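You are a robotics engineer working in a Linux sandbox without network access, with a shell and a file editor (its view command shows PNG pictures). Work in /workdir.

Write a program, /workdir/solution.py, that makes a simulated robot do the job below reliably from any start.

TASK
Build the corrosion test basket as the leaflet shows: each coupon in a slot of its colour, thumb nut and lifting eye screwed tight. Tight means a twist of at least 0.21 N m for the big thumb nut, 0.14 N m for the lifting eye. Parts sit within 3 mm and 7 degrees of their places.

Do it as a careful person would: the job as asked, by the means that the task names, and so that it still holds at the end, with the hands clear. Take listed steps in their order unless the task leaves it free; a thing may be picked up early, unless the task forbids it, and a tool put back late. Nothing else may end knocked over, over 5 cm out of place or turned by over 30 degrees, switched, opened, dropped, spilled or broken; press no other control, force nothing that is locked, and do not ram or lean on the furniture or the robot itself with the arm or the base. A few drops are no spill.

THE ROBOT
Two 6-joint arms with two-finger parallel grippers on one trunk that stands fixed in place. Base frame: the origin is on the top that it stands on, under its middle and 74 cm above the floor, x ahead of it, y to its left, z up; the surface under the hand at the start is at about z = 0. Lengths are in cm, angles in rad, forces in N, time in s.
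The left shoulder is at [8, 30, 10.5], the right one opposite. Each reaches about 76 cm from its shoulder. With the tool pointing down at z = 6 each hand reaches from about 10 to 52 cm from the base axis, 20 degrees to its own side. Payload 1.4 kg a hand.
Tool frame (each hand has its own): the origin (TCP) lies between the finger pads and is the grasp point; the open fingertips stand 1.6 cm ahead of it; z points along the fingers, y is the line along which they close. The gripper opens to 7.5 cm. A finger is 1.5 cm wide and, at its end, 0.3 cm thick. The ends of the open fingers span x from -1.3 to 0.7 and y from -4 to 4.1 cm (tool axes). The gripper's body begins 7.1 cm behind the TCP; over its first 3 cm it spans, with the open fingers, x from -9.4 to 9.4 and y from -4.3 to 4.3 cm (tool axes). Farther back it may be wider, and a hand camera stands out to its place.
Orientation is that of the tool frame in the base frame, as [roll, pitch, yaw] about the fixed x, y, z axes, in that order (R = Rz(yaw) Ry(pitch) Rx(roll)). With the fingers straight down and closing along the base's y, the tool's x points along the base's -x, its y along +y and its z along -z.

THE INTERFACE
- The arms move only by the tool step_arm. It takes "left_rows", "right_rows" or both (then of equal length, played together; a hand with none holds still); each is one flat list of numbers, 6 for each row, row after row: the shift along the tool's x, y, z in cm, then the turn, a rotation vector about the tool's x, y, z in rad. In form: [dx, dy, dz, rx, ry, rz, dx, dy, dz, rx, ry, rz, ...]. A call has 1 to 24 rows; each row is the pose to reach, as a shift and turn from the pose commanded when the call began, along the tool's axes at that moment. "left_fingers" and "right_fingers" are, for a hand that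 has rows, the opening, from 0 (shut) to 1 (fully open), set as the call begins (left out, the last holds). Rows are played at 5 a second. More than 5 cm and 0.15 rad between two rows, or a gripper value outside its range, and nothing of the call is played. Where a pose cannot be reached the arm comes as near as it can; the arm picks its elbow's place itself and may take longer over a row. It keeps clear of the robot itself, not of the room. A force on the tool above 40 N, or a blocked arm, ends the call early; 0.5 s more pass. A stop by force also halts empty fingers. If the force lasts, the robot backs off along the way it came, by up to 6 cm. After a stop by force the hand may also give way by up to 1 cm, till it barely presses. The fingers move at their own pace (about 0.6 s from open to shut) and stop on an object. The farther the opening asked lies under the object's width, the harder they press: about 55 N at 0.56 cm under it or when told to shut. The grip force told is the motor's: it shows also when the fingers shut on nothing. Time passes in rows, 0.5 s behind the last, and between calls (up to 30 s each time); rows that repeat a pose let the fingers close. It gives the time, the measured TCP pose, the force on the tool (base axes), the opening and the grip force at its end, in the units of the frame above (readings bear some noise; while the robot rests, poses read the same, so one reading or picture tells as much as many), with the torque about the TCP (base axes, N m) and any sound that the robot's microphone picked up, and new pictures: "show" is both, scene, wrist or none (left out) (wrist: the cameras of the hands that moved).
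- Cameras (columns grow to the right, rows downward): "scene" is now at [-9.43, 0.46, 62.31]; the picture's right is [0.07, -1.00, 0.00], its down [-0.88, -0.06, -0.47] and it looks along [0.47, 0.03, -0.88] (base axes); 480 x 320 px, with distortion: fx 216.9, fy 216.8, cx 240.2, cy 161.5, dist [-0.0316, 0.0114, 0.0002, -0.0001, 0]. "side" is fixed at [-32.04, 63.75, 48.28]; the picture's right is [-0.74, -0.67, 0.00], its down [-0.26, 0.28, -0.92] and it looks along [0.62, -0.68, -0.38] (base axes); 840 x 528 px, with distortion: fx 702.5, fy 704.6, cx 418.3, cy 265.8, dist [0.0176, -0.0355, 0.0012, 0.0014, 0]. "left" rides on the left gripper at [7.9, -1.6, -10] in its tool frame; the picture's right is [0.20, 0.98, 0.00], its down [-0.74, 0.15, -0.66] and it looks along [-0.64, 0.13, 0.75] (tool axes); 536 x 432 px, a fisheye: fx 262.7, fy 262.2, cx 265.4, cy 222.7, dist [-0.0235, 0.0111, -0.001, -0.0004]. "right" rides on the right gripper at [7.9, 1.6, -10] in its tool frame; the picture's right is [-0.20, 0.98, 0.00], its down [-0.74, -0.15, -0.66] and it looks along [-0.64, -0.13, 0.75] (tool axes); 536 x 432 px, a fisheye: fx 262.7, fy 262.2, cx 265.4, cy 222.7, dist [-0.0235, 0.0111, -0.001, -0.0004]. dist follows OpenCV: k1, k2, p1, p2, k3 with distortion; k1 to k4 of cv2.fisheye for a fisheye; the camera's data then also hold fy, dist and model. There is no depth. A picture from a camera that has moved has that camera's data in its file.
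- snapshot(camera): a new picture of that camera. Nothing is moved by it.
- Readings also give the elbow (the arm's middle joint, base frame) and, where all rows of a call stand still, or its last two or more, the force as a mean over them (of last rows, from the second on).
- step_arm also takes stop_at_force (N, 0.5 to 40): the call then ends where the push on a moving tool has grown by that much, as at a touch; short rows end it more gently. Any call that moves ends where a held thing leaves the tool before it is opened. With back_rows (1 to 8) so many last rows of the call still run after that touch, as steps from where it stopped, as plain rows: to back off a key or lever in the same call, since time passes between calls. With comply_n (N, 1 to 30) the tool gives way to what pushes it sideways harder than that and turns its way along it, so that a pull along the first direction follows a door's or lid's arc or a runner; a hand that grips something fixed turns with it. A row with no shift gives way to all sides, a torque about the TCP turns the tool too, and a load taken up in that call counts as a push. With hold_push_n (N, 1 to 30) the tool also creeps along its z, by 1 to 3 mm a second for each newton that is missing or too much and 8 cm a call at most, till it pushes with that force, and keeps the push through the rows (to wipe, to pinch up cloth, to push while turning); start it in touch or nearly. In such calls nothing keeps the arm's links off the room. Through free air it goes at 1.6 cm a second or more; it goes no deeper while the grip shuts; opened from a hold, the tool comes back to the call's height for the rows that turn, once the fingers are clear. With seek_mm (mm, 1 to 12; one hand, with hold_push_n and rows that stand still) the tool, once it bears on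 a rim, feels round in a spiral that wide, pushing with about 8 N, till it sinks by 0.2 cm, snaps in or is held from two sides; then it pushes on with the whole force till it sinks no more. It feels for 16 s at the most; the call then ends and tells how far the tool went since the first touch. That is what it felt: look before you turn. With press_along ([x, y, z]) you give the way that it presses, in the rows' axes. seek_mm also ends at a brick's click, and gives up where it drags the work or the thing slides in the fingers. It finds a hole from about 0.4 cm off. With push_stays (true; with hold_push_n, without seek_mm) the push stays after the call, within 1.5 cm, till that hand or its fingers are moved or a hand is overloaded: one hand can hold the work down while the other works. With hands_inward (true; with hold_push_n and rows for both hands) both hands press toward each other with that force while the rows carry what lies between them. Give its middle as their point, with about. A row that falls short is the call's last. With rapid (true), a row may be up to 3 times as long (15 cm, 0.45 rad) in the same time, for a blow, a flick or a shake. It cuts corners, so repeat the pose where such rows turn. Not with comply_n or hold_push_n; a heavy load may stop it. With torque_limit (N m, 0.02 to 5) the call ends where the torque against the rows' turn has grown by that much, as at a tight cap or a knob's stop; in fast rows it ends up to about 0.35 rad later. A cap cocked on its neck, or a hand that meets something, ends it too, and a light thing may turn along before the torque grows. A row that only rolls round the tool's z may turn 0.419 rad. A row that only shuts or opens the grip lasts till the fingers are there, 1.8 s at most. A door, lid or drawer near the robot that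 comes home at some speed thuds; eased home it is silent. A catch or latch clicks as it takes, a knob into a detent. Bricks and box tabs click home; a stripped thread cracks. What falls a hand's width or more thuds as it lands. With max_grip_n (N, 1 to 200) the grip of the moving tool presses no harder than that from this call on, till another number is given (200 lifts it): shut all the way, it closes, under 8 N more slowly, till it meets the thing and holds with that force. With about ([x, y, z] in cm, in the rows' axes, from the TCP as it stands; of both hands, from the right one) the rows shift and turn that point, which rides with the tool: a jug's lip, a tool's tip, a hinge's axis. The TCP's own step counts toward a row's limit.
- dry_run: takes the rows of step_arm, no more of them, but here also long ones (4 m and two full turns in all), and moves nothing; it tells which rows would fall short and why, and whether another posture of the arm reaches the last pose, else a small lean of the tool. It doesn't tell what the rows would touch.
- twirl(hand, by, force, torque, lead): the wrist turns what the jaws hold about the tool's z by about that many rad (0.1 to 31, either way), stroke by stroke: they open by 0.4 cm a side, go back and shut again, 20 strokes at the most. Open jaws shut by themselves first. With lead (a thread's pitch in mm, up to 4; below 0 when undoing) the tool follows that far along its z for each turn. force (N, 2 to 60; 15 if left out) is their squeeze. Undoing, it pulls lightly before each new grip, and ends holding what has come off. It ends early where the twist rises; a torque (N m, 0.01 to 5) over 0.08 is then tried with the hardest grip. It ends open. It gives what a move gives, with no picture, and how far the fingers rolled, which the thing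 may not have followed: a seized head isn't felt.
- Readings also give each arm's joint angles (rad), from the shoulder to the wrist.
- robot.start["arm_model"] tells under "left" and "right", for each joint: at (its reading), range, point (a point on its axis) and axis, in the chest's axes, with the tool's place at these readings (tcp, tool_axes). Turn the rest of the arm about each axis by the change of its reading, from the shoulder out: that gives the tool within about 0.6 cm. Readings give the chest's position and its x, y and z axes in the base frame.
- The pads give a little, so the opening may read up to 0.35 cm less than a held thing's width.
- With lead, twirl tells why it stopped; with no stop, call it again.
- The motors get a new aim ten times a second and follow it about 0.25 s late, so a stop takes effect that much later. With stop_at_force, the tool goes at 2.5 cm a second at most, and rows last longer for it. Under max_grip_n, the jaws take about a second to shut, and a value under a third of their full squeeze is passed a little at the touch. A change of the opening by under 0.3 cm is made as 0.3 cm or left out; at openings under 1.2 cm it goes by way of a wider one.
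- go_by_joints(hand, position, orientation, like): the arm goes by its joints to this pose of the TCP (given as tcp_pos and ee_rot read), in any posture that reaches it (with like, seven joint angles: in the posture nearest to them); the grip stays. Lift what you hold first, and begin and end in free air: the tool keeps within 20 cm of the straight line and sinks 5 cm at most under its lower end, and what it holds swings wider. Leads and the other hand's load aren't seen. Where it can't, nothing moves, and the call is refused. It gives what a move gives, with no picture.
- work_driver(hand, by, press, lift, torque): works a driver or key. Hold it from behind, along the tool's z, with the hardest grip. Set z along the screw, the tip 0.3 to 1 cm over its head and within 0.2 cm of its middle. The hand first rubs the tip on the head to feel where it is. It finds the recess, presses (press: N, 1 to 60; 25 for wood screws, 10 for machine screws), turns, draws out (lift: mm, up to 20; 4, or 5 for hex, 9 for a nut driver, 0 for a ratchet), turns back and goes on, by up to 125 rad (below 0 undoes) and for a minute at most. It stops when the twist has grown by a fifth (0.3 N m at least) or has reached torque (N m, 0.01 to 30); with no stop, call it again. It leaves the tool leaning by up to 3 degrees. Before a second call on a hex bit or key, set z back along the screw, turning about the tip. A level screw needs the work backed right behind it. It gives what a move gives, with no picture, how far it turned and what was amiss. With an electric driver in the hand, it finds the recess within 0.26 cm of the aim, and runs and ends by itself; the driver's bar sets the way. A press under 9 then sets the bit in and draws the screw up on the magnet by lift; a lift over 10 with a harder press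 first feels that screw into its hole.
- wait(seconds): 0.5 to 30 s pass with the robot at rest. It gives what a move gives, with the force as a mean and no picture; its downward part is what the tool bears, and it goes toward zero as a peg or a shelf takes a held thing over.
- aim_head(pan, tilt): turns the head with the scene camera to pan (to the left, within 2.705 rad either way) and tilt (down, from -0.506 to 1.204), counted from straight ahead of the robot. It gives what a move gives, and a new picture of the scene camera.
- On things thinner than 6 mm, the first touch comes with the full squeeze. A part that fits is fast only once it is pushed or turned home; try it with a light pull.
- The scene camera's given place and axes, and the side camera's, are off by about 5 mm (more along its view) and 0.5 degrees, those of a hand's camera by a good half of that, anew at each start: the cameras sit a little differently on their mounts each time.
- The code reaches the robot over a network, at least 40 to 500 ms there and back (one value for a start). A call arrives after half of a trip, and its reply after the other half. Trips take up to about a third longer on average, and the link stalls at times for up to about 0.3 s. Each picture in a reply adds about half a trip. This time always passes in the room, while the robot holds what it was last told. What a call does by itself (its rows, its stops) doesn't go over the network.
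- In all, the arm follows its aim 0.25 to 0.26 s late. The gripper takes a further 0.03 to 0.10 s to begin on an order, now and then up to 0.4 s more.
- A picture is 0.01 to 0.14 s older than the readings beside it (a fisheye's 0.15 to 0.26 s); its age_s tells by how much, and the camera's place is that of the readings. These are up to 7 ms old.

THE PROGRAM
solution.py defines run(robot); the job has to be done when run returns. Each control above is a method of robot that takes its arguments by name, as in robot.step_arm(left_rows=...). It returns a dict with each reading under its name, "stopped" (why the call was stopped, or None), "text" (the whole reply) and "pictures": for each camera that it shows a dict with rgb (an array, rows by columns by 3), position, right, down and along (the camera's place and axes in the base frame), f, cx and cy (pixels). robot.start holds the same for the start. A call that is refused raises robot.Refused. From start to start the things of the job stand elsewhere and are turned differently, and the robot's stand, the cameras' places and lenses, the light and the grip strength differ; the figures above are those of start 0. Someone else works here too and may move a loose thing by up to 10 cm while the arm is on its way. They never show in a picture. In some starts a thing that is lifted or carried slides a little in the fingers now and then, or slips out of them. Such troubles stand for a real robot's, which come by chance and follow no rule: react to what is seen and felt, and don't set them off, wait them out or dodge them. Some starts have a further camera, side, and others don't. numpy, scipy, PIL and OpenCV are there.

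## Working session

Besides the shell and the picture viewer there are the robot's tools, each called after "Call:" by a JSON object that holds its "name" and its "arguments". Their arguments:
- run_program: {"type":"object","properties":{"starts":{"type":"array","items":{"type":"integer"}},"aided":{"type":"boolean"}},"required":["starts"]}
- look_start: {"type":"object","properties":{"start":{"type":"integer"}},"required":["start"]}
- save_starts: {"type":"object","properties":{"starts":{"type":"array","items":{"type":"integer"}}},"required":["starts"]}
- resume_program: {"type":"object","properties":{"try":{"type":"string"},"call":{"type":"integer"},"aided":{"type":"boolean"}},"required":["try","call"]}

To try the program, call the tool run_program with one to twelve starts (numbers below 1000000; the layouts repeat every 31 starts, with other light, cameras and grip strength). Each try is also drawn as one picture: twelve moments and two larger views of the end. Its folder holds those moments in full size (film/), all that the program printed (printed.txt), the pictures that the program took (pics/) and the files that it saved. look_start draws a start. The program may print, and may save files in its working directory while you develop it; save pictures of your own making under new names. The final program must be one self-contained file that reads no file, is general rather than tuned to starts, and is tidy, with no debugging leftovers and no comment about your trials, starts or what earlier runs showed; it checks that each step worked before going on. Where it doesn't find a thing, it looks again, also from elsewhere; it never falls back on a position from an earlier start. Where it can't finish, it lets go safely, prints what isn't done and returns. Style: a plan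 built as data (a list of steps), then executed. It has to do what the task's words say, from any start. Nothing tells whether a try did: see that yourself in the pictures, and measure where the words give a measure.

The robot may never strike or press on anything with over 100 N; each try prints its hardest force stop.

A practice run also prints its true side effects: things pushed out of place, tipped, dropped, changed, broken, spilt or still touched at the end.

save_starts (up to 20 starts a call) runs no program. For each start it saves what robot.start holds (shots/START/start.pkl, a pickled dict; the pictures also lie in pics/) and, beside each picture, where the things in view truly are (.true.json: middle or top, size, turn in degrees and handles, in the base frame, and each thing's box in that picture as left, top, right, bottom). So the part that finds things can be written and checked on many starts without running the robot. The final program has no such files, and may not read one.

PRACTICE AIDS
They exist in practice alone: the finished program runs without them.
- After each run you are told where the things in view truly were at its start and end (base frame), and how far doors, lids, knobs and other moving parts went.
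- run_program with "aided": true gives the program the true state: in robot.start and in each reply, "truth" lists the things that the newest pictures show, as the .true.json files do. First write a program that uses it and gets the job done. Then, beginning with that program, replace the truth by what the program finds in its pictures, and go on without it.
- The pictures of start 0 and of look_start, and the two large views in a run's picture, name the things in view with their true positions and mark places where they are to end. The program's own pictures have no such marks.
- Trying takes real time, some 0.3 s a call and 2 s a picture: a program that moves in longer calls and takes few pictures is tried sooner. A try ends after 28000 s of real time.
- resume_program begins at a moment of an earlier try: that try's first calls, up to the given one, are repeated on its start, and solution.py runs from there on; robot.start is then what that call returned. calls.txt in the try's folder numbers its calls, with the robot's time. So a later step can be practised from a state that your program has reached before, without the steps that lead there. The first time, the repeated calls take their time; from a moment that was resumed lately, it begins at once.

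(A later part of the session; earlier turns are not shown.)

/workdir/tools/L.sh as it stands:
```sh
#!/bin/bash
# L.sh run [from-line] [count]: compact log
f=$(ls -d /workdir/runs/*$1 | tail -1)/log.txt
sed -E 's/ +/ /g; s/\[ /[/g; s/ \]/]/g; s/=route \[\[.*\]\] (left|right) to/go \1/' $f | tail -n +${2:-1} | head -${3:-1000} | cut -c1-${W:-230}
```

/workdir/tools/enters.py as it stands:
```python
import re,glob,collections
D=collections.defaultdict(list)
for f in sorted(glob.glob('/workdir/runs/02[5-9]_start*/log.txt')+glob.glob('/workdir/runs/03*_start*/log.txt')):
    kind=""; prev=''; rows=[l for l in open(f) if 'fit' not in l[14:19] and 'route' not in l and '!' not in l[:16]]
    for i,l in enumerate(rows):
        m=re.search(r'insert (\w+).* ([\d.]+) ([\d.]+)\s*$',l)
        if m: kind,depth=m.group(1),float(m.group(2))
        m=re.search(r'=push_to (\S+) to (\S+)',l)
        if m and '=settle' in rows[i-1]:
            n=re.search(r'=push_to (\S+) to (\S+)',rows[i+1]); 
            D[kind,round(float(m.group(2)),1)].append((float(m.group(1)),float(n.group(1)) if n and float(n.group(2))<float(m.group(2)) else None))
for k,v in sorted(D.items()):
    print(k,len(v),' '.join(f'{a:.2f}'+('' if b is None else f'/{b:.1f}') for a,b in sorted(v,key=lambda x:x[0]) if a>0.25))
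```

Call:
{"name": "run_program", "arguments": {"starts": [94,101,102,111,96,107,108,109,110,112,113,114], "aided": true}}

```text
start 94: the program ran to its end; ended at 1444 s after 765 calls; force stops 0; side effects: none; picture: runs/030_start94/film.png
truly, at the start (base frame, cm): basket foot middle [21.1, 18.2, 7.4], turned -76.0 degrees; slotted carrier middle [41.5, 16.2, 1.8], turned -55.0 degrees; keeper disc middle [47.9, 35.9, 1.2], turned 127.0 degrees; copper coupon middle [25.0, -3.8, 3.9], turned -101.0 degrees; brass coupon middle [41.5, -6.9, 3.9], turned -101.0 degrees; steel coupon middle [33.2, -5.3, 3.9], turned -101.0 degrees; copper coupon middle [37.3, -6.1, 3.9], turned -101.0 degrees; brass coupon middle [29.1, -4.6, 3.9], turned -101.0 degrees; steel coupon middle [45.6, -7.7, 3.9], turned -101.0 degrees; guard rod middle [36.2, -12.2, 4.5], turned -101.0 degrees; guard rod middle [40.3, -13.0, 4.5], turned -101.0 degrees; guard rod middle [44.4, -13.8, 4.5], turned -101.0 degrees; spacer sleeve middle [37.0, -21.5, 2.0], turned -148.0 degrees; thick washer middle [23.8, -9.9, 3.1], turned -101.0 degrees; big thumb nut middle [38.9, -29.8, 0.7], turned -137.0 degrees; lifting eye middle [9.9, -0.6, 0.8], turned 122.0 degrees
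truly, at the end (base frame, cm): basket foot middle [24.5, 11.7, 7.4], turned -33.0 degrees; slotted carrier middle [24.4, 11.7, 3.4], turned -32.0 degrees; keeper disc middle [24.5, 11.7, 10.4], turned 89.0 degrees; copper coupon middle [27.5, 9.9, 5.5], turned -32.0 degrees; brass coupon middle [21.4, 9.9, 5.5], turned -152.0 degrees; steel coupon middle [24.5, 15.4, 5.5], turned -92.0 degrees; copper coupon middle [21.4, 13.6, 5.5], turned -32.0 degrees; brass coupon middle [27.6, 13.4, 5.5], turned 28.0 degrees; steel coupon middle [24.1, 8.1, 5.5], turned -92.0 degrees; guard rod middle [26.9, 15.7, 6.1], turned -122.0 degrees; guard rod middle [19.8, 11.9, 6.1], turned -62.0 degrees; guard rod middle [26.6, 7.7, 6.1], turned 59.0 degrees; spacer sleeve middle [24.5, 11.7, 7.2], turned -135.0 degrees; thick washer middle [24.5, 11.7, 11.8], turned -121.0 degrees; big thumb nut middle [24.5, 11.7, 12.7], turned 162.0 degrees; lifting eye middle [24.5, 11.7, 16.0], turned -171.0 degrees
ALL IN PLACE
t 1444.1 calls 765

start 101: the program ran to its end; ended at 1217 s after 657 calls; force stops 0; side effects: none; picture: runs/030_start101/film.png
truly, at the start (base frame, cm): basket foot middle [25.6, 16.1, 7.4], turned -91.0 degrees; slotted carrier middle [25.1, 32.1, 1.8], turned 70.0 degrees; keeper disc middle [41.4, 5.4, 1.2], turned 77.0 degrees; copper coupon middle [15.8, -7.3, 3.9], turned -114.0 degrees; brass coupon middle [31.1, -14.1, 3.9], turned -114.0 degrees; steel coupon middle [23.5, -10.7, 3.9], turned -114.0 degrees; copper coupon middle [27.3, -12.4, 3.9], turned -114.0 degrees; brass coupon middle [19.6, -9.0, 3.9], turned -114.0 degrees; steel coupon middle [35.0, -15.8, 3.9], turned -114.0 degrees; guard rod middle [24.8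, -18.1, 4.5], turned -114.0 degrees; guard rod middle [28.6, -19.8, 4.5], turned -114.0 degrees; guard rod middle [32.5, -21.5, 4.5], turned -114.0 degrees; spacer sleeve middle [27.6, 0.3, 2.0], turned -85.0 degrees; thick washer middle [13.3, -13.0, 3.1], turned -114.0 degrees; big thumb nut middle [39.1, 28.3, 0.7], turned 166.0 degrees; lifting eye middle [16.5, 5.4, 0.8], turned -70.0 degrees
truly, at the end (base frame, cm): basket foot middle [37.5, 18.5, 7.4], turned -88.0 degrees; slotted carrier middle [37.5, 18.4, 3.4], turned -88.0 degrees; keeper disc middle [37.5, 18.5, 10.4], turned 32.0 degrees; copper coupon middle [37.6, 14.8, 5.5], turned -88.0 degrees; brass coupon middle [34.4, 20.1, 5.5], turned -28.0 degrees; steel coupon middle [40.6, 20.3, 5.5], turned 32.0 degrees; copper coupon middle [37.4, 22.1, 5.5], turned -88.0 degrees; brass coupon middle [40.6, 16.6, 5.5], turned -28.0 degrees; steel coupon middle [34.6, 16.4, 5.5], turned -148.0 degrees; guard rod middle [42.1, 18.6, 6.1], turned -163.0 degrees; guard rod middle [35.1, 22.3, 6.1], turned -119.0 degrees; guard rod middle [35.4, 14.4, 6.1], turned -163.0 degrees; spacer sleeve middle [37.4, 18.4, 7.2], turned -39.0 degrees; thick washer middle [37.4, 18.5, 11.8], turned 174.0 degrees; big thumb nut middle [37.5, 18.5, 12.7], turned 140.0 degrees; lifting eye middle [37.5, 18.5, 16.0], turned 35.0 degrees
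ALL IN PLACE
t 1216.5 calls 657

start 102: the program ran to its end; ended at 1396 s after 614 calls; force stops 0; side effects: none; picture: runs/030_start102/film.png
truly, at the start (base frame, cm): basket foot middle [33.9, 2.0, 7.4], turned 85.0 degrees; slotted carrier middle [14.5, 13.7, 1.8], turned -170.0 degrees; keeper disc middle [34.6, 20.6, 1.2], turned -94.0 degrees; copper coupon middle [18.8, -12.5, 3.9], turned -90.0 degrees; brass coupon middle [35.6, -12.6, 3.9], turned -90.0 degrees; steel coupon middle [27.2, -12.6, 3.9], turned -90.0 degrees; copper coupon middle [31.4, -12.6, 3.9], turned -90.0 degrees; brass coupon middle [23.0, -12.5, 3.9], turned -90.0 degrees; steel coupon middle [39.8, -12.7, 3.9], turned -90.0 degrees; guard rod middle [31.3, -18.8, 4.5], turned -90.0 degrees; guard rod middle [35.5, -18.8, 4.5], turned -90.0 degrees; guard rod middle [39.7, -18.9, 4.5], turned -90.0 degrees; spacer sleeve middle [44.1, -25.9, 2.0], turned -62.0 degrees; thick washer middle [18.7, -18.7, 3.1], turned -90.0 degrees; big thumb nut middle [28.6, -29.1, 0.7], turned 87.0 degrees; lifting eye middle [1.4, -9.4, 0.8], turned -137.0 degrees
truly, at the end (base frame, cm): basket foot middle [21.8, 2.7, 7.4], turned -135.0 degrees; slotted carrier middle [21.9, 2.7, 3.4], turned -134.0 degrees; keeper disc middle [21.9, 2.8, 10.4], turned -15.0 degrees; copper coupon middle [19.4, 0.2, 5.5], turned -134.0 degrees; brass coupon middle [20.9, 6.2, 5.5], turned -74.0 degrees; steel coupon middle [25.4, 1.8, 5.5], turned 166.0 degrees; copper coupon middle [24.4, 5.3, 5.5], turned -134.0 degrees; brass coupon middle [22.9, -0.7, 5.5], turned -74.0 degrees; steel coupon middle [18.4, 3.6, 5.5], turned 166.0 degrees; guard rod middle [25.2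, -0.5, 6.1], turned 136.0 degrees; guard rod middle [23.0, 7.2, 6.1], turned -165.0 degrees; guard rod middle [17.5, 1.5, 6.1], turned 135.0 degrees; spacer sleeve middle [21.8, 2.8, 7.2], turned -15.0 degrees; thick washer middle [21.9, 2.7, 11.8], turned 150.0 degrees; big thumb nut middle [21.8, 2.7, 12.7], turned -15.0 degrees; lifting eye middle [21.8, 2.7, 16.0], turned -10.0 degrees
ALL IN PLACE
t 1395.1 calls 614

start 111: the program ran to its end; ended at 1316 s after 647 calls; force stops 0; side effects: none; picture: runs/030_start111/film.png
truly, at the start (base frame, cm): basket foot middle [14.4, 4.9, 7.4], turned -147.0 degrees; slotted carrier middle [22.4, 29.1, 1.8], turned 115.0 degrees; keeper disc middle [38.0, 28.8, 1.2], turned 168.0 degrees; copper coupon middle [20.5, -11.2, 3.9], turned -85.0 degrees; brass coupon middle [37.2, -9.8, 3.9], turned -85.0 degrees; steel coupon middle [28.9, -10.5, 3.9], turned -85.0 degrees; copper coupon middle [33.0, -10.2, 3.9], turned -85.0 degrees; brass coupon middle [24.7, -10.9, 3.9], turned -85.0 degrees; steel coupon middle [41.4, -9.5, 3.9], turned -85.0 degrees; guard rod middle [33.6, -16.3, 4.5], turned -85.0 degrees; guard rod middle [37.8, -16.0, 4.5], turned -85.0 degrees; guard rod middle [41.9, -15.6, 4.5], turned -85.0 degrees; spacer sleeve middle [14.1, -6.9, 2.0], turned -74.0 degrees; thick washer middle [21.0, -17.4, 3.1], turned -85.0 degrees; big thumb nut middle [27.0, 3.5, 0.7], turned 55.0 degrees; lifting eye middle [36.1, -1.4, 0.8], turned -128.0 degrees
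truly, at the end (base frame, cm): basket foot middle [17.0, 1.0, 7.4], turned -92.0 degrees; slotted carrier middle [17.0, 1.0, 3.4], turned -92.0 degrees; keeper disc middle [17.0, 1.1, 10.4], turned 28.0 degrees; copper coupon middle [16.7, -2.6, 5.5], turned -92.0 degrees; brass coupon middle [13.9, 3.0, 5.5], turned -32.0 degrees; steel coupon middle [20.1, 2.9, 5.5], turned -152.0 degrees; copper coupon middle [16.9, 4.6, 5.5], turned -92.0 degrees; brass coupon middle [20.1, -0.9, 5.5], turned 148.0 degrees; steel coupon middle [14.0, -0.8, 5.5], turned -152.0 degrees; guard rod middle [21.6, 0.9, 6.1], turned 178.0 degrees; guard rod middle [14.8, 5.1, 6.1], turned -76.0 degrees; guard rod middle [14.6, -2.9, 6.1], turned -137.0 degrees; spacer sleeve middle [17.0, 1.1, 7.2], turned -136.0 degrees; thick washer middle [16.9, 1.0, 11.8], turned -132.0 degrees; big thumb nut middle [17.0, 1.0, 12.7], turned -21.0 degrees; lifting eye middle [17.0, 1.0, 16.0], turned -167.0 degrees
ALL IN PLACE
t 1314.9 calls 647

start 96: the program ran to its end; ended at 1146 s after 606 calls; force stops 0; side effects: none; picture: runs/030_start96/film.png
truly, at the start (base frame, cm): basket foot middle [25.1, -2.0, 7.4], turned 87.0 degrees; slotted carrier middle [20.8, 18.8, 1.8], turned -108.0 degrees; keeper disc middle [40.1, 25.0, 1.2], turned 38.0 degrees; copper coupon middle [19.9, -16.9, 3.9], turned -86.0 degrees; brass coupon middle [36.7, -15.8, 3.9], turned -86.0 degrees; steel coupon middle [28.3, -16.3, 3.9], turned -86.0 degrees; copper coupon middle [32.5, -16.0, 3.9], turned -86.0 degrees; brass coupon middle [24.1, -16.6, 3.9], turned -86.0 degrees; steel coupon middle [40.8, -15.5, 3.9], turned -86.0 degrees; guard rod middle [32.9, -22.2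, 4.5], turned -86.0 degrees; guard rod middle [37.1, -22.0, 4.5], turned -86.0 degrees; guard rod middle [41.2, -21.7, 4.5], turned -86.0 degrees; spacer sleeve middle [48.1, 4.7, 2.0], turned -55.0 degrees; thick washer middle [20.3, -23.1, 3.1], turned -86.0 degrees; big thumb nut middle [44.6, -5.8, 0.7], turned -91.0 degrees; lifting eye middle [35.5, -34.6, 0.8], turned -84.0 degrees
truly, at the end (base frame, cm): basket foot middle [25.1, -2.0, 7.4], turned 87.0 degrees; slotted carrier middle [25.1, -2.0, 3.4], turned 88.0 degrees; keeper disc middle [25.1, -2.0, 10.4], turned -32.0 degrees; copper coupon middle [25.0, 1.6, 5.5], turned -92.0 degrees; brass coupon middle [28.1, -3.9, 5.5], turned 148.0 degrees; steel coupon middle [22.0, -3.7, 5.5], turned -152.0 degrees; copper coupon middle [25.0, -5.6, 5.5], turned -92.0 degrees; brass coupon middle [22.1, -0.1, 5.5], turned -32.0 degrees; steel coupon middle [28.3, -0.3, 5.5], turned -152.0 degrees; guard rod middle [20.5, -1.8, 6.1], turned -2.0 degrees; guard rod middle [27.3, -6.1, 6.1], turned 87.0 degrees; guard rod middle [27.5, 1.9, 6.1], turned -2.0 degrees; thick washer middle [25.1, -1.9, 11.8], turned -2.0 degrees; big thumb nut middle [25.1, -2.0, 12.7], turned -118.0 degrees; lifting eye middle [25.1, -2.0, 16.0], turned 118.0 degrees; electrode sleeve middle [26.3, 53.5, 9.8], turned -90.0 degrees
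ALL IN PLACE
t 1146.0 calls 606

start 107: the program ran to its end; ended at 1407 s after 645 calls; force stops 0; side effects: none; picture: runs/030_start107/film.png
truly, at the start (base frame, cm): basket foot middle [31.0, 3.2, 7.4], turned 107.0 degrees; slotted carrier middle [12.2, 13.8, 1.8], turned 121.0 degrees; keeper disc middle [36.4, 20.0, 1.2], turned -93.0 degrees; copper coupon middle [24.7, -10.5, 3.9], turned -89.0 degrees; brass coupon middle [41.5, -10.3, 3.9], turned -89.0 degrees; steel coupon middle [33.1, -10.4, 3.9], turned -89.0 degrees; copper coupon middle [37.3, -10.4, 3.9], turned -89.0 degrees; brass coupon middle [28.9, -10.5, 3.9], turned -89.0 degrees; steel coupon middle [45.7, -10.3, 3.9], turned -89.0 degrees; guard rod middle [37.4, -16.6, 4.5], turned -89.0 degrees; guard rod middle [41.6, -16.5, 4.5], turned -89.0 degrees; guard rod middle [45.8, -16.5, 4.5], turned -89.0 degrees; spacer sleeve middle [20.0, -0.7, 2.0], turned 115.0 degrees; thick washer middle [24.8, -16.7, 3.1], turned -89.0 degrees; big thumb nut middle [8.8, -2.4, 0.7], turned 0.0 degrees; lifting eye middle [46.5, -25.9, 0.8], turned -171.0 degrees
truly, at the end (base frame, cm): basket foot middle [25.6, 6.0, 7.4], turned 120.0 degrees; slotted carrier middle [25.7, 6.0, 3.4], turned 119.0 degrees; keeper disc middle [25.7, 6.0, 10.4], turned -121.0 degrees; copper coupon middle [23.9, 9.1, 5.5], turned -61.0 degrees; brass coupon middle [29.3, 5.9, 5.5], turned 180.0 degrees; steel coupon middle [23.8, 2.8, 5.5], turned -120.0 degrees; copper coupon middle [27.4, 2.9, 5.5], turned 119.0 degrees; brass coupon middle [22.1, 6.0, 5.5], turned -1.0 degrees; steel coupon middle [27.5, 9.1, 5.5], turned -121.0 degrees; guard rod middle [21.7, 3.7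, 6.1], turned 149.0 degrees; guard rod middle [29.6, 3.6, 6.1], turned 75.0 degrees; guard rod middle [25.7, 10.6, 6.1], turned 44.0 degrees; spacer sleeve middle [25.6, 6.0, 7.2], turned 69.0 degrees; thick washer middle [25.6, 5.9, 11.8], turned -107.0 degrees; big thumb nut middle [25.6, 6.0, 12.7], turned 154.0 degrees; lifting eye middle [25.6, 6.0, 16.0], turned 136.0 degrees
ALL IN PLACE
t 1406.5 calls 645

start 108: the program ran to its end; ended at 1174 s after 627 calls; force stops 0; side effects: none; picture: runs/030_start108/film.png
truly, at the start (base frame, cm): basket foot middle [20.0, 8.5, 7.4], turned 93.0 degrees; slotted carrier middle [21.9, 30.3, 1.8], turned -107.0 degrees; keeper disc middle [37.7, 18.9, 1.2], turned -87.0 degrees; copper coupon middle [23.8, -5.8, 3.9], turned -80.0 degrees; brass coupon middle [40.4, -3.0, 3.9], turned -80.0 degrees; steel coupon middle [32.1, -4.4, 3.9], turned -80.0 degrees; copper coupon middle [36.2, -3.7, 3.9], turned -80.0 degrees; brass coupon middle [27.9, -5.1, 3.9], turned -80.0 degrees; steel coupon middle [44.5, -2.3, 3.9], turned -80.0 degrees; guard rod middle [37.3, -9.8, 4.5], turned -80.0 degrees; guard rod middle [41.4, -9.1, 4.5], turned -80.0 degrees; guard rod middle [45.5, -8.4, 4.5], turned -80.0 degrees; spacer sleeve middle [17.9, -11.8, 2.0], turned -92.0 degrees; thick washer middle [24.8, -11.9, 3.1], turned -80.0 degrees; big thumb nut middle [8.3, -2.5, 0.7], turned -176.0 degrees; lifting eye middle [12.4, 18.5, 0.8], turned -100.0 degrees
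truly, at the end (base frame, cm): basket foot middle [26.0, 7.5, 7.4], turned -1.0 degrees; slotted carrier middle [26.0, 7.5, 3.4], turned -1.0 degrees; keeper disc middle [26.0, 7.5, 10.4], turned -1.0 degrees; copper coupon middle [29.6, 7.6, 5.5], turned -1.0 degrees; brass coupon middle [24.0, 4.5, 5.5], turned -121.0 degrees; steel coupon middle [24.2, 10.6, 5.5], turned -61.0 degrees; copper coupon middle [22.4, 7.5, 5.5], turned -1.0 degrees; brass coupon middle [27.9, 10.6, 5.5], turned 59.0 degrees; steel coupon middle [27.6, 4.2, 5.5], turned -61.0 degrees; guard rod middle [26.1, 12.1, 6.1], turned -91.0 degrees; guard rod middle [22.0, 5.3, 6.1], turned -61.0 degrees; guard rod middle [30.0, 5.1, 6.1], turned 74.0 degrees; spacer sleeve middle [26.0, 7.5, 7.2], turned -93.0 degrees; thick washer middle [26.0, 7.4, 11.8], turned -91.0 degrees; big thumb nut middle [26.0, 7.5, 12.7], turned -158.0 degrees; lifting eye middle [26.0, 7.5, 16.0], turned 138.0 degrees
ALL IN PLACE
t 1174.3 calls 627

start 109: the program ran to its end; ended at 1230 s after 644 calls; force stops 0; side effects: none; picture: runs/030_start109/film.png
truly, at the start (base frame, cm): basket foot middle [19.4, -10.4, 7.4], turned -172.0 degrees; slotted carrier middle [12.9, 10.4, 1.8], turned -171.0 degrees; keeper disc middle [36.1, 3.7, 1.2], turned -106.0 degrees; copper coupon middle [25.4, -29.7, 3.9], turned -84.0 degrees; brass coupon middle [42.1, -27.9, 3.9], turned -84.0 degrees; steel coupon middle [33.7, -28.8, 3.9], turned -84.0 degrees; copper coupon middle [37.9, -28.4, 3.9], turned -84.0 degrees; brass coupon middle [29.5, -29.3, 3.9], turned -84.0 degrees; steel coupon middle [46.2, -27.5, 3.9], turned -84.0 degrees; guard rod middle [38.6, -34.5, 4.5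], turned -84.0 degrees; guard rod middle [42.7, -34.1, 4.5], turned -84.0 degrees; guard rod middle [46.9, -33.6, 4.5], turned -84.0 degrees; spacer sleeve middle [53.7, -33.0, 2.0], turned 73.0 degrees; thick washer middle [26.0, -35.9, 3.1], turned -84.0 degrees; big thumb nut middle [16.0, -30.1, 0.7], turned -97.0 degrees; lifting eye middle [37.0, -13.8, 0.8], turned -56.0 degrees
truly, at the end (base frame, cm): basket foot middle [26.6, -13.6, 7.4], turned 95.0 degrees; slotted carrier middle [26.6, -13.5, 3.4], turned 95.0 degrees; keeper disc middle [26.6, -13.6, 10.4], turned -145.0 degrees; copper coupon middle [26.3, -9.9, 5.5], turned -85.0 degrees; brass coupon middle [29.9, -15.0, 5.5], turned 155.0 degrees; steel coupon middle [23.8, -15.6, 5.5], turned 35.0 degrees; copper coupon middle [27.0, -17.1, 5.5], turned 95.0 degrees; brass coupon middle [23.4, -12.1, 5.5], turned -25.0 degrees; steel coupon middle [29.7, -11.6, 5.5], turned -145.0 degrees; guard rod middle [22.1, -13.9, 6.1], turned 140.0 degrees; guard rod middle [29.3, -17.2, 6.1], turned 6.0 degrees; guard rod middle [28.5, -9.3, 6.1], turned 6.0 degrees; spacer sleeve middle [26.6, -13.5, 7.2], turned 79.0 degrees; thick washer middle [26.5, -13.5, 11.8], turned -130.0 degrees; big thumb nut middle [26.6, -13.6, 12.7], turned 76.0 degrees; lifting eye middle [26.6, -13.6, 16.0], turned -23.0 degrees
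ALL IN PLACE
t 1229.5 calls 644

start 110: the program ran to its end; ended at 1146 s after 594 calls; force stops 0; side effects: none; picture: runs/030_start110/film.png
truly, at the start (base frame, cm): basket foot middle [15.2, 7.3, 7.4], turned -159.0 degrees; slotted carrier middle [37.9, 14.4, 1.8], turned -5.0 degrees; keeper disc middle [41.5, 37.5, 1.2], turned 171.0 degrees; copper coupon middle [27.7, -8.7, 3.9], turned -107.0 degrees; brass coupon middle [43.8, -13.6, 3.9], turned -107.0 degrees; steel coupon middle [35.7, -11.2, 3.9], turned -107.0 degrees; copper coupon middle [39.8, -12.4, 3.9], turned -107.0 degrees; brass coupon middle [31.7, -10.0, 3.9], turned -107.0 degrees; steel coupon middle [47.8, -14.8, 3.9], turned -107.0 degrees; guard rod middle [38.0, -18.3, 4.5], turned -107.0 degrees; guard rod middle [42.0, -19.5, 4.5], turned -107.0 degrees; guard rod middle [46.0, -20.8, 4.5], turned -107.0 degrees; spacer sleeve middle [20.3, -7.9, 2.0], turned 43.0 degrees; thick washer middle [25.9, -14.7, 3.1], turned -107.0 degrees; big thumb nut middle [6.1, -12.0, 0.7], turned -110.0 degrees; lifting eye middle [37.4, -0.5, 0.8], turned -111.0 degrees
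truly, at the end (base frame, cm): basket foot middle [18.2, 6.3, 7.4], turned -162.0 degrees; slotted carrier middle [18.3, 6.3, 3.4], turned -162.0 degrees; keeper disc middle [18.3, 6.3, 10.4], turned 78.0 degrees; copper coupon middle [14.9, 5.2, 5.5], turned -162.0 degrees; brass coupon middle [19.0, 9.9, 5.5], turned -102.0 degrees; steel coupon middle [21.0, 4.0, 5.5], turned 138.0 degrees; copper coupon middle [21.8, 7.5, 5.5], turned -162.0 degrees; brass coupon middle [17.4, 2.9, 5.5], turned -102.0 degrees; steel coupon middle [15.6, 8.8, 5.5], turned -42.0 degrees; guard rod middle [19.7, 2.0, 6.1], turned 108.0 degrees; guard rod middle [21.4, 9.8, 6.1], turned 153.0 degrees; guard rod middle [13.8, 7.3, 6.1], turned 108.0 degrees; spacer sleeve middle [18.3, 6.3, 7.2], turned -90.0 degrees; thick washer middle [18.3, 6.3, 11.8], turned 167.0 degrees; big thumb nut middle [18.2, 6.3, 12.7], turned 179.0 degrees; lifting eye middle [18.2, 6.3, 16.0], turned -162.0 degrees
ALL IN PLACE
t 1145.3 calls 594

start 112: the program ran to its end; ended at 2508 s after 1345 calls; force stops 0; side effects: none; picture: runs/030_start112/film.png
truly, at the start (base frame, cm): basket foot middle [39.8, 26.1, 7.4], turned 13.0 degrees; slotted carrier middle [13.0, 11.6, 1.8], turned -163.0 degrees; keeper disc middle [41.4, 4.1, 1.2], turned -170.0 degrees; copper coupon middle [26.1, -7.8, 3.9], turned -89.0 degrees; brass coupon middle [42.9, -7.6, 3.9], turned -89.0 degrees; steel coupon middle [34.5, -7.7, 3.9], turned -89.0 degrees; copper coupon middle [38.7, -7.7, 3.9], turned -89.0 degrees; brass coupon middle [30.3, -7.8, 3.9], turned -89.0 degrees; steel coupon middle [47.1, -7.6, 3.9], turned -89.0 degrees; guard rod middle [38.7, -13.9, 4.5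], turned -89.0 degrees; guard rod middle [42.9, -13.8, 4.5], turned -89.0 degrees; guard rod middle [47.1, -13.8, 4.5], turned -89.0 degrees; spacer sleeve middle [32.7, -20.3, 2.0], turned 22.0 degrees; thick washer middle [26.1, -14.0, 3.1], turned -89.0 degrees; big thumb nut middle [26.1, 10.9, 0.7], turned -75.0 degrees; lifting eye middle [19.0, -1.0, 0.8], turned -143.0 degrees
truly, at the end (base frame, cm): basket foot middle [31.5, 19.7, 7.4], turned -24.0 degrees; slotted carrier middle [31.6, 19.7, 3.4], turned -25.0 degrees; keeper disc middle [31.5, 19.7, 10.4], turned -145.0 degrees; copper coupon middle [34.9, 18.3, 5.5], turned -25.0 degrees; brass coupon middle [28.6, 17.6, 5.5], turned 35.0 degrees; steel coupon middle [31.3, 23.3, 5.5], turned -85.0 degrees; copper coupon middle [28.4, 21.2, 5.5], turned -25.0 degrees; brass coupon middle [34.6, 21.6, 5.5], turned 35.0 degrees; steel coupon middle [31.9, 16.2, 5.5], turned -85.0 degrees; guard rod middle [33.5, 23.9, 6.1], turned -129.0 degrees; guard rod middle [27.0, 19.3, 6.1], turned -85.0 degrees; guard rod middle [34.2, 16.0, 6.1], turned -85.0 degrees; spacer sleeve middle [31.5, 19.7, 7.2], turned 42.0 degrees; thick washer middle [31.6, 19.8, 11.8], turned -115.0 degrees; big thumb nut middle [31.5, 19.7, 12.7], turned 145.0 degrees; lifting eye middle [31.5, 19.7, 16.0], turned 111.0 degrees
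ALL IN PLACE
t 2507.3 calls 1345

start 113: the program ran to its end; ended at 1157 s after 611 calls; force stops 0; side effects: none; picture: runs/030_start113/film.png
truly, at the start (base frame, cm): basket foot middle [36.7, 15.1, 7.4], turned 73.0 degrees; slotted carrier middle [18.2, 31.2, 1.8], turned 89.0 degrees; keeper disc middle [48.9, 33.5, 1.2], turned 131.0 degrees; copper coupon middle [16.6, -7.4, 3.9], turned -87.0 degrees; brass coupon middle [33.4, -6.5, 3.9], turned -87.0 degrees; steel coupon middle [25.0, -7.0, 3.9], turned -87.0 degrees; copper coupon middle [29.2, -6.7, 3.9], turned -87.0 degrees; brass coupon middle [20.8, -7.2, 3.9], turned -87.0 degrees; steel coupon middle [37.6, -6.3, 3.9], turned -87.0 degrees; guard rod middle [29.5, -12.9, 4.5], turned -87.0 degrees; guard rod middle [33.7, -12.7, 4.5], turned -87.0 degrees; guard rod middle [37.9, -12.5, 4.5], turned -87.0 degrees; spacer sleeve middle [28.1, -22.6, 2.0], turned -156.0 degrees; thick washer middle [16.9, -13.6, 3.1], turned -87.0 degrees; big thumb nut middle [31.5, 3.1, 0.7], turned 129.0 degrees; lifting eye middle [22.6, 1.7, 0.8], turned 57.0 degrees
truly, at the end (base frame, cm): basket foot middle [19.3, 9.8, 7.4], turned -167.0 degrees; slotted carrier middle [19.3, 9.8, 3.4], turned -167.0 degrees; keeper disc middle [19.3, 9.8, 10.4], turned 73.0 degrees; copper coupon middle [15.8, 8.9, 5.5], turned -167.0 degrees; brass coupon middle [20.3, 13.2, 5.5], turned -107.0 degrees; steel coupon middle [21.8, 7.1, 5.5], turned 133.0 degrees; copper coupon middle [22.8, 10.6, 5.5], turned 13.0 degrees; brass coupon middle [18.3, 6.3, 5.5], turned -107.0 degrees; steel coupon middle [16.8, 12.4, 5.5], turned -47.0 degrees; guard rod middle [20.3, 5.3,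 6.1], turned 103.0 degrees; guard rod middle [22.6, 12.9, 6.1], turned 133.0 degrees; guard rod middle [14.9, 11.1, 6.1], turned 103.0 degrees; spacer sleeve middle [19.3, 9.8, 7.2], turned -157.0 degrees; thick washer middle [19.3, 9.7, 11.8], turned -167.0 degrees; big thumb nut middle [19.3, 9.8, 12.7], turned -3.0 degrees; lifting eye middle [19.3, 9.8, 16.0], turned 165.0 degrees
ALL IN PLACE
t 1156.7 calls 611

start 114: the program ran to its end; ended at 1094 s after 610 calls; force stops 0; side effects: none; picture: runs/030_start114/film.png
truly, at the start (base frame, cm): basket foot middle [25.5, 1.8, 7.4], turned -77.0 degrees; slotted carrier middle [17.9, 17.8, 1.8], turned 82.0 degrees; keeper disc middle [39.9, 21.0, 1.2], turned 1.0 degrees; copper coupon middle [21.5, -16.3, 3.9], turned -118.0 degrees; brass coupon middle [36.4, -24.1, 3.9], turned -118.0 degrees; steel coupon middle [29.0, -20.2, 3.9], turned -118.0 degrees; copper coupon middle [32.7, -22.1, 3.9], turned -118.0 degrees; brass coupon middle [25.2, -18.3, 3.9], turned -118.0 degrees; steel coupon middle [40.1, -26.0, 3.9], turned -118.0 degrees; guard rod middle [29.8, -27.6, 4.5], turned -118.0 degrees; guard rod middle [33.5, -29.6, 4.5], turned -118.0 degrees; guard rod middle [37.3, -31.5, 4.5], turned -118.0 degrees; spacer sleeve middle [17.6, -8.7, 2.0], turned -90.0 degrees; thick washer middle [18.6, -21.8, 3.1], turned -118.0 degrees; big thumb nut middle [45.8, -1.0, 0.7], turned 35.0 degrees; lifting eye middle [38.0, -5.5, 0.8], turned -30.0 degrees
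truly, at the end (base frame, cm): basket foot middle [25.5, 1.8, 7.4], turned -79.0 degrees; slotted carrier middle [25.6, 1.8, 3.4], turned -79.0 degrees; keeper disc middle [25.5, 1.8, 10.4], turned -79.0 degrees; copper coupon middle [26.1, -1.7, 5.5], turned -79.0 degrees; brass coupon middle [22.2, 3.0, 5.5], turned -19.0 degrees; steel coupon middle [28.1, 4.3, 5.5], turned -139.0 degrees; copper coupon middle [24.7, 5.3, 5.5], turned -79.0 degrees; brass coupon middle [29.0, 0.6, 5.5], turned 161.0 degrees; steel coupon middle [22.9, -0.5, 5.5], turned -139.0 degrees; guard rod middle [30.1, 2.7, 6.1], turned -169.0 degrees; guard rod middle [22.6, 5.3, 6.1], turned -49.0 degrees; guard rod middle [24.1, -2.5, 6.1], turned -138.0 degrees; spacer sleeve middle [25.6, 1.9, 7.2], turned -154.0 degrees; thick washer middle [25.5, 1.8, 11.8], turned -78.0 degrees; big thumb nut middle [25.5, 1.8, 12.7], turned -58.0 degrees; lifting eye middle [25.5, 1.8, 16.0], turned 128.0 degrees
ALL IN PLACE
t 1094.0 calls 610
```

```bash
cd /workdir && for d in runs/030_start*; do echo $d; grep -a "TROUBLE\|hunt" $d/log.txt | cut -c1-160; done; python3 tools/enters.py 2>&1 | tail -20
```

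```text
runs/030_start101
[ 315  636.6] TROUBLE the left arm was stopped: stopped in row 5 (left hand): the held thing left the tool; the commanded pose is now the measured one
runs/030_start102
runs/030_start107
runs/030_start108
[ 483  913.5] TROUBLE the left arm was stopped: out of reach
[ 490  922.5] TROUBLE the left arm was stopped: out of reach
runs/030_start109
runs/030_start110
runs/030_start111
runs/030_start112
[ 649 1234.2] TROUBLE the eye does not go into its place
[ 798 1511.1] TROUBLE the eye does not go into its place
[ 946 1784.3] TROUBLE the eye does not go into its place
[1094 2056.2] TROUBLE the eye does not go into its place
[1243 2329.6] TROUBLE the eye does not go into its place
runs/030_start113
runs/030_start114
runs/030_start94
[ 285  562.9] TROUBLE the coupon 2 does not go into its place
runs/030_start96
('', 0.9) 5 0.41/0.2 0.97
('', 2.3) 4 
('', 4.7) 4 
('', 8.7) 7 0.27/0.1 0.29/0.1 0.69
('', 12.3) 6 
('carrier', 0.5) 36 0.26/0.8 0.30/0.6 0.37/1.2 0.37/0.6 0.44/0.8 0.49/0.6 0.71
('carrier', 11.9) 12 
('carrier', 12.3) 25 0.26/0.3 0.80 0.82
('coupon', 0.4) 259 0.26/0.4 0.27/0.5 0.30/0.5 0.32/0.4 0.47/0.6 0.64 0.65 0.73 0.81 0.83 0.84 0.86 0.88 0.88 0.88 0.89 0.90 0.91 0.91 0.92 0.92 0.92 0.93 0.94 0.94 0.95 0.96 0.97 0.97 0.99 0.99 0.99 0.99 1.00 1.00 1.00 1.02 1.02 1.04 1.04 1.04 1.06 1.10 1.16 1.18 1.20 1.23 1.25 1.26 1.26 1.26 1.26 1.28 1.28 1.30 1.30 1.31 1.31 1.32 1.32 1.33 1.33 1.34 1.34 1.37 1.37 1.39 1.39 1.40 1.41 1.42 1.42 1.43 1.44 1.46 1.46 1.49 1.50 1.53
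('eye', -0.3) 219 0.27/0.4 0.27/0.4 0.28/0.4 0.29/0.4 0.29/0.4 0.29/0.4 0.29/0.4 0.30/0.5 0.30/0.5 0.32/0.5 0.32/0.5 0.32/0.5 0.34/0.5 0.34/0.5 0.42/0.4 0.44/0.3 0.46/0.6 0.49/0.4 0.53/0.6 0.57/0.5 0.60/0.5 0.73 0.75 0.75 0.77 0.78 0.79 0.80 0.80 0.80 0.81 0.81 0.81 0.81 0.82 0.83 0.83 0.84 0.84 0.84 0.84 0.84 0.84 0.84 0.84 0.85 0.85 0.86 0.86 0.86 0.88 0.88 0.88 0.89 0.89 0.89 0.89 0.90 0.90 0.90 0.90 0.90 0.90 0.91 0.91 0.91 0.91 0.91 0.92 0.92 0.92 0.92 0.93 0.93 0.93 0.93 0.93 0.93 0.93 0.94 0.94 0.94 0.94 0.94 0.94 0.94 0.94 0.94 0.95 0.95 0.95 0.95 0.95 0.95 0.95 0.95 0.95 0.96 0.96 0.96 0.96 0.96 0.96 0.96 0.97 0.97 0.97 0.97 0.97 0.97 0.97 0.97 0.97 0.97 0.97 0.97 0.97 0.98 0.98 0.98 0.98 0.98 0.98 0.98 0.98 0.98 0.98 0.98 0.98 0.98 0.98 0.98 0.98 0.98 0.98 0.98 0.98 0.98 0.99 0.99 0.99 0.99 0.99 0.99 0.99 0.99 0.99 0.99 0.99 0.99 0.99 0.99 1.00 1.00 1.00 1.00 1.00 1.00 1.00 1.00 1.01 1.01 1.01 1.01 1.01 1.01 1.01 1.01 1.01 1.01 1.01 1.01 1.01 1.01 1.01 1.02 1.02 1.02 1.02 1.02 1.02 1.02 1.02 1.03 1.03 1.03 1.03 1.03 1.03 1.03 1.03 1.04 1.04 1.04 1.04 1.04 1.04 1.04 1.05 1.05 1.05 1.05 1.05 1.05 1.05 1.05 1.05 1.05 1.06 1.06 1.06 1.06 1.07 1.07 1.13
('guard', 0.4) 95 0.27/0.5 0.28/0.5 0.28/0.3 0.30/0.5 0.30/0.5 0.45/1.3 0.75 0.86 0.98 0.98 1.00 1.03 1.03 1.03
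('keeper', -0.1) 29 0.26/0.6 0.27/0.6 0.32/0.5 0.59/0.9
('keeper', 0.4) 19 
('keeper', 4.3) 12 
('keeper', 4.7) 17 
('nut', 0.9) 44 0.44/0.3 0.54/0.3 0.54/0.3 0.68 0.68 0.70 0.72 0.74 0.75 0.75 0.78 0.79 0.83 0.85 0.86 0.86 0.87 0.87 0.87 0.90 0.96
('sleeve', 8.3) 28 0.37/0.2 0.75/-0.1 0.98 1.01 1.01 1.03 1.08 1.08 1.13 1.16 1.17 1.18 1.19 1.19 1.19 1.19 1.20 1.33
('sleeve', 8.7) 53 0.51/0.5 0.55/2.8 0.55/2.8 0.60/0.6 0.60/2.8 0.62 0.66 0.66 0.66 0.67 0.68 0.69 0.71 0.77 0.79 0.82 0.82 0.83 0.84 0.89 0.90 0.91 0.93 0.93 0.93 0.93 0.96 0.96 0.97 0.98
('washer', 1.9) 12 
('washer', 2.3) 24 0.28/0.4 0.42/0.7 0.66 1.02 1.02 1.02 1.03 1.03 1.11
```

```bash
cd /workdir && W=210 tools/L.sh 030_start112 1 5000 | awk '/STATE .* 18 fit eye/{f=1} f' | grep -v "go \(left\|right\)\|=settle\|to 1.50" | head -75; echo ......; W=210 tools/L.sh 030_start112 1 5000 | awk '/^\[1243 /{f=1} f' | grep -v "go \(left\|right\)\|=settle\|to 1.50" | head -30
```

```text
[483 916.4] STATE 483 18 fit eye
[483 916.4] fit <fit eye>
[483 916.4] .fetch <fit eye>
[483 916.4] ..review
[484 916.4] ..pick eye grip(1.9 right w3.1 lean 80/80 to foot)
[490 936.4] fit192 sight_foot share 0.70 n 70 moved [-0.07 -0.16 0.07 0.25 0.07 2.31]
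[490 936.4] fit193 spot_eye share 0.54 n 44 moved [-0.02 -0.05 -0.01 0.02 -0. -0.33]
[490 936.4] ...=see True right eye est [20.79 -2.87 1.39] yaw -143.0 tilt 103.0 TRUE [19.0, -1.0, 0.8] z0 -0.7 yaw -143.0 tilt 104
[494 944.9] ...=fingers None tcp [18.65 -0.11 1.99] lean 23 gap 3.16 F [-0.9 -0.4 2.3] lag [1 15 -3 -7 8 1]
[495 946.9] ..=pick None tcp [18.62 -0.06 4.4] lean 23 gap 3.16 F [0.4 -0.9 -1.1] lag [3 -3 -8 12 3 -3]
[495 946.9] .insert eye 0.70 0.00
[495 946.9] ..take_aim eye 0.70
[498 954.0] fit194 in_hand_eye share 0.23 n 17 moved [0.14 -0.07 -0.06 0.09 3.67 -0.62]
[498 954.0] fit195 in_hand_eye share 0.05 n 3 moved [-0.02 0.01 -0. -0.02 -0.02 -0.01]
[498 954.0] fit196 in_hand_eye share 0.12 n 9 moved [0.02 -0. -0.01 0.01 -0.78 -0.22]
[498 954.0] fit197 in_hand_eye share 0.77 n 58 moved [0.13 -0.01 -0.13 -0.04 2.13 -1.04]
[498 954.0] fit198 in_hand_eye share 0.79 n 60 moved [0.03 -0.01 -0.15 -0.07 2.13 -0.97]
[498 954.0] fit199 in_hand_eye share 0.79 n 59 moved [-0.05 0.01 0.02 0.08 -0.39 -1.02]
[498 954.0] ...=see True right eye est [29.34 21.02 15.73] yaw 110.9 tilt 2.4 inhand [3.14 -0.06 1.68] TRUE [28.8, 21.1, 18.0] z0 15.6 yaw 111.0 tilt 1
[498 954.0] fit200 sight_foot share 0.75 n 59 moved [-0.25 -0.15 0.06 -0.16 0.63 -0.01]
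[498 954.0] ...=see True right foot est [31.92 19.69 0.05] yaw -25.0 tilt 0.4 TRUE [31.5, 19.7, 7.4] z0 0.0 yaw -24.0 tilt 0
[503 963.8] ..=push_to 0.82 to -0.30 rel [1.26 0.3 0.52 -0.58 -1.86 2.09] F [-1.8 2.8 -1.3]
[504 965.3] ..take_aim eye 0.70
[506 967.0] fit201 in_hand_eye share 0.21 n 16 moved [0.07 -0.01 -0.03 0.01 2.75 -0.]
[506 967.0] fit202 in_hand_eye share 0.06 n 5 moved [-0.11 -0.01 -0.01 0.03 0.5 -0.34]
[506 967.0] fit203 in_hand_eye share 0.16 n 12 moved [-0.03 0.05 0.04 -0.05 -0.33 0.32]
[506 967.0] fit204 in_hand_eye share 0.73 n 55 moved [0.03 0.02 -0.06 0.06 0.62 -0.05]
[506 967.0] fit205 in_hand_eye share 0.73 n 55 moved [0.03 0.02 -0.06 0.06 0.62 -0.05]
[506 967.0] fit206 in_hand_eye share 0.73 n 55 moved [0.03 0.02 -0.06 0.06 0.62 -0.05]
[506 967.0] ...=see True right eye est [33.18 18.82 16.29] yaw 108.2 tilt 1.4 inhand [3.17 -0.04 1.58] TRUE [32.8, 18.8, 18.6] z0 16.1 yaw 109.0 tilt 2
[506 967.0] fit207 sight_foot share 0.84 n 36 moved [0.07 -0.12 -0.12 -0.2 -0.39 -0.]
[506 967.0] ...=see True right foot est [31.89 19.73 0.06] yaw -24.9 tilt 0.3 TRUE [31.5, 19.7, 7.4] z0 0.0 yaw -24.0 tilt 0
[511 977.2] ..=push_to 1.03 to -0.30 rel [-0.27 -0.23 0.73 -0.66 -0.59 -0.77] F [-0.9 -0.8 -1.6]
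[516 986.7] ..=push_to 0.78 to -0.30 rel [0.03 -0.1 0.48 -0.68 -0.92 0.01] F [-1.1 -0.3 0.]
[521 996.0] ..=push_to 1.03 to -0.30 rel [0.03 -0.06 0.73 -0.76 -1.07 -0.11] F [-0.1 -0.6 0.4]
[526 1005.1] ..=push_to 0.97 to -0.30 rel [0.12 -0.05 0.67 -0.9 -1.22 -0.01] F [-0.3 -0.6 -0.5]
[531 1014.2] ..=push_to 1.00 to -0.30 rel [0.01 -0.01 0.7 -0.65 -1.05 0.12] F [0.1 -0.1 0.]
[536 1023.7] ..=push_to 1.01 to -0.30 rel [-0.03 -0.08 0.71 -0.53 -0.86 -0.55] F [-0.7 -1.3 0.]
[541 1033.2] ..=push_to 0.95 to -0.30 rel [0.05 -0.12 0.65 -0.71 -1.13 0.] F [-0.8 -1.2 -0.9]
[546 1042.7] ..=push_to 0.99 to -0.30 rel [-0.02 0.01 0.69 -0.85 -0.95 -0.39] F [-0.4 -0.1 0.1]
[551 1052.2] ..=push_to 1.03 to -0.30 rel [0.1 -0.07 0.73 -0.95 -1.43 -0.31] F [0.8 1. 0.3]
[555 1059.2] ..=push_to 0.99 to -0.30 rel [0.07 0.01 0.69 -0.92 -1.24 -0.01] F [0.8 0.9 -0.3]
[560 1068.5] ..=push_to 0.99 to -0.30 rel [-0. -0.14 0.69 -0.69 -0.72 -0.15] F [0.2 -2.9 -0.9]
[564 1075.4] ..=push_to 1.05 to -0.30 rel [0.22 -0.16 0.75 -0.95 -1.4 0.15] F [0.9 1.2 0.8]
[569 1085.0] ..=push_to 1.06 to -0.30 rel [-0.07 -0.19 0.76 -0.77 -1.09 -0.34] F [0.4 -0.9 0.3]
[574 1094.4] ..=push_to 1.05 to -0.30 rel [0.02 -0.13 0.75 -0.75 -1.07 -0.11] F [0.6 -0.3 -0.1]
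[579 1103.7] ..=push_to 1.01 to -0.30 rel [0.09 -0.05 0.71 -0.82 -1.33 -0.24] F [-0.7 -0.2 0.]
[584 1113.3] ..=push_to 1.07 to -0.30 rel [0.12 -0.02 0.77 -0.69 -1.29 0.05] F [0. -0.1 -0.4]
[589 1122.7] ..=push_to 1.05 to -0.30 rel [0.04 -0.12 0.75 -0.78 -1.18 0.11] F [0. 1. -0.3]
[594 1131.8] ..=push_to 1.05 to -0.30 rel [0.16 -0.08 0.75 -1.04 -1.67 0.13] F [0.1 0.7 0.6]
[599 1141.1] ..=push_to 1.03 to -0.30 rel [0.06 -0.11 0.73 -0.75 -1.06 0.06] F [0.4 -0.9 0.2]
[604 1150.7] ..=push_to 1.00 to -0.30 rel [0.12 -0.06 0.7 -0.74 -1.27 0.05] F [-0.5 -0.6 -0.3]
[609 1160.2] ..=push_to 1.04 to -0.30 rel [0.14 0.02 0.74 -0.63 -0.96 0.18] F [-0.3 -1.3 -0.2]
[614 1169.6] ..=push_to 1.02 to -0.30 rel [0.08 -0.09 0.72 -0.81 -1.37 -0.13] F [-0.5 0.1 -0.2]
[619 1178.9] ..=push_to 1.05 to -0.30 rel [0.09 -0.17 0.75 -1.04 -1.69 -0.21] F [-0.6 -0.5 0.]
[623 1186.3] ..=push_to 1.06 to -0.30 rel [0.05 -0.11 0.76 -0.65 -1.12 -0.11] F [0.5 -0.1 -1.]
[628 1195.6] ..=push_to 1.03 to -0.30 rel [-0.02 -0.12 0.73 -0.48 -0.87 -0.03] F [-0.5 0.4 0.]
[633 1205.1] ..=push_to 1.03 to -0.30 rel [0.02 -0.02 0.73 -0.91 -1.18 -0.06] F [0.2 -0.1 0.6]
[638 1214.4] ..=push_to 1.03 to -0.30 rel [0.11 -0.1 0.73 -0.53 -1.17 -0.05] F [0.6 0.8 0.8]
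[643 1223.5] ..=push_to 1.03 to -0.30 rel [0.08 -0.05 0.73 -0.63 -0.99 -0.05] F [0.3 -0.2 0.7]
[648 1232.8] ..=push_to 1.05 to -0.30 rel [0.1 -0.12 0.75 -0.99 -1.5 -0.03] F [-0.4 2.3 0.3]
[649 1234.2] TROUBLE the eye does not go into its place
[649 1234.2] recover <fit eye>
[650 1235.5] fit <fit eye>
[650 1235.5] .fetch <fit eye>
[650 1235.5] .insert eye 0.70 0.00
[650 1235.5] ..take_aim eye 0.70
[652 1240.2] fit208 in_hand_eye share 0.24 n 18 moved [0.07 0.01 -0.02 -0.01 2.54 0.29]
[652 1240.2] fit209 in_hand_eye share 0.04 n 3 moved [-0.04 0.01 -0.01 -0.01 -0.04 -0.]
[652 1240.2] fit210 in_hand_eye share 0.14 n 10 moved [0.02 0.01 0.02 -0.01 -0.09 0.18]
[652 1240.2] fit211 in_hand_eye share 0.71 n 53 moved [0.02 -0.03 0. -0.17 -1.82 -0.45]
[652 1240.2] fit212 in_hand_eye share 0.71 n 53 moved [0.02 -0.03 0. -0.17 -1.82 -0.45]
[652 1240.2] fit213 in_hand_eye share 0.71 n 53 moved [-0.05 -0.01 0.03 -0.07 -1.68 0.51]
[652 1240.2] ...=see True right eye est [32.15 19.85 16.66] yaw -159.9 tilt 1.5 inhand [3.17 -0.09 1.68] TRUE [31.6, 19.7, 19.1] z0 16.7 yaw -160.0 tilt 0
[652 1240.2] fit214 sight_foot share 0.89 n 39 moved [-0.02 -0.06 0.04 0.07 0.33 0.]
......
[1243 2329.6] TROUBLE the eye does not go into its place
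[1243 2329.6] recover <fit eye>
[1244 2331.1] fit <fit eye>
[1244 2331.1] .fetch <fit eye>
[1244 2331.1] .insert eye 0.70 0.00
[1244 2331.1] ..take_aim eye 0.70
[1246 2333.4] fit264 in_hand_eye share 0.22 n 16 moved [0.1 -0.02 -0.03 0.03 3.08 -0.13]
[1246 2333.4] fit265 in_hand_eye share 0.14 n 11 moved [-0.02 -0. -0. 0. 0.3 -0.07]
[1246 2333.4] fit266 in_hand_eye share 0.19 n 13 moved [-0.02 0.02 -0.03 0.02 -1.28 -0.07]
[1246 2333.4] fit267 in_hand_eye share 0.75 n 54 moved [0.02 0.01 -0.03 -0.09 0.94 -0.49]
[1246 2333.4] fit268 in_hand_eye share 0.76 n 55 moved [-0.03 0.01 -0.03 -0.1 0.93 -0.46]
[1246 2333.4] fit269 in_hand_eye share 0.75 n 54 moved [0.02 0.01 -0.03 -0.09 0.94 -0.49]
[1246 2333.4] ...=see True right eye est [32.67 19.68 16.95] yaw 110.4 tilt 0.5 inhand [3.2 -0.16 1.45] TRUE [32.4, 19.6, 19.4] z0 16.9 yaw 111.0 tilt 2
[1246 2333.4] fit270 sight_foot share 0.93 n 28 moved [-0.08 -0.19 -0.07 -0.37 -0.36 -0.]
[1246 2333.4] ...=see True right foot est [31.74 19.7 -0.07] yaw -25.0 tilt 0.5 TRUE [31.5, 19.7, 7.4] z0 0.0 yaw -24.0 tilt 0
[1251 2343.5] ..=push_to 0.57 to -0.30 rel [-0.07 -0.02 0.27 -0.31 -0.62 -0.14] F [0.1 -0.7 0.3]
[1252 2344.9] ..=push_to 0.49 to -0.45 rel [0.01 -0.11 0.04 -0.35 -0.89 0.14] F [-0.2 0. -0.9]
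[1252 2344.9] .let_go eye
[1254 2347.1] ..=fingers None tcp [30.78 19.38 17.38] lean 86 gap 3.97 F [-0.4 -0.5 -1.] lag [4 1 -4 2 4 -5]
[1256 2349.0] fit271 sight_foot share 0.92 n 57 moved [-0.19 -0.12 0.03 -0.05 0.42 -0.01]
[1256 2349.0] ..=see True right foot est [31.68 19.78 0.03] yaw -25.0 tilt 0.4 TRUE [31.5, 19.7, 7.4] z0 0.0 yaw -24.0 tilt 0
[1256 2349.0] fit272 refine_eye share 0.19 n 13 moved [-0.03 0.01 -0.03 -0.32 -0.29 -0.01]
[1256 2349.0] fit273 refine_eye share 0.67 n 46 moved [0.03 -0. -0.06 1.17 -0.62 1.8]
[1256 2349.0] .=see True right eye est [31.77 19.75 14.13] yaw 110.0 tilt 0.4 local [0. 0. 14.1 0. -0. 135.01] TRUE [31.5, 19.7, 16.5] z0 14.1 yaw 111.0 tilt 0
[1256 2349.0] STATE 1256 19 screw eye
[1256 2349.0] screw <screw eye>
[1262 2371.9] fit274 sight_foot share 0.78 n 74 moved [-0.07 0.05 -0.01 0.29 -0.01 -0.03]
[1262 2371.9] .=see True left foot est [31.96 19.9 -0.01] yaw -25.0 tilt 0.3 TRUE [31.5, 19.7, 7.4] z0 0.0 yaw -24.0 tilt 0
[1264 2375.8] .=fingers None tcp [31.89 19.84 15.43] lean 5 gap 2.0 F [-1.1 -0.3 0.2] lag [0 -3 -1 -1 -2 -1]
[1265 2377.0] .=sweep None tcp [31.9 19.85 15.42] lean 5 gap 2.0 F [-1. 1.5 0.2] lag [-2 -3 -2 1 2 -6] M 0.01 tw 0.01
```

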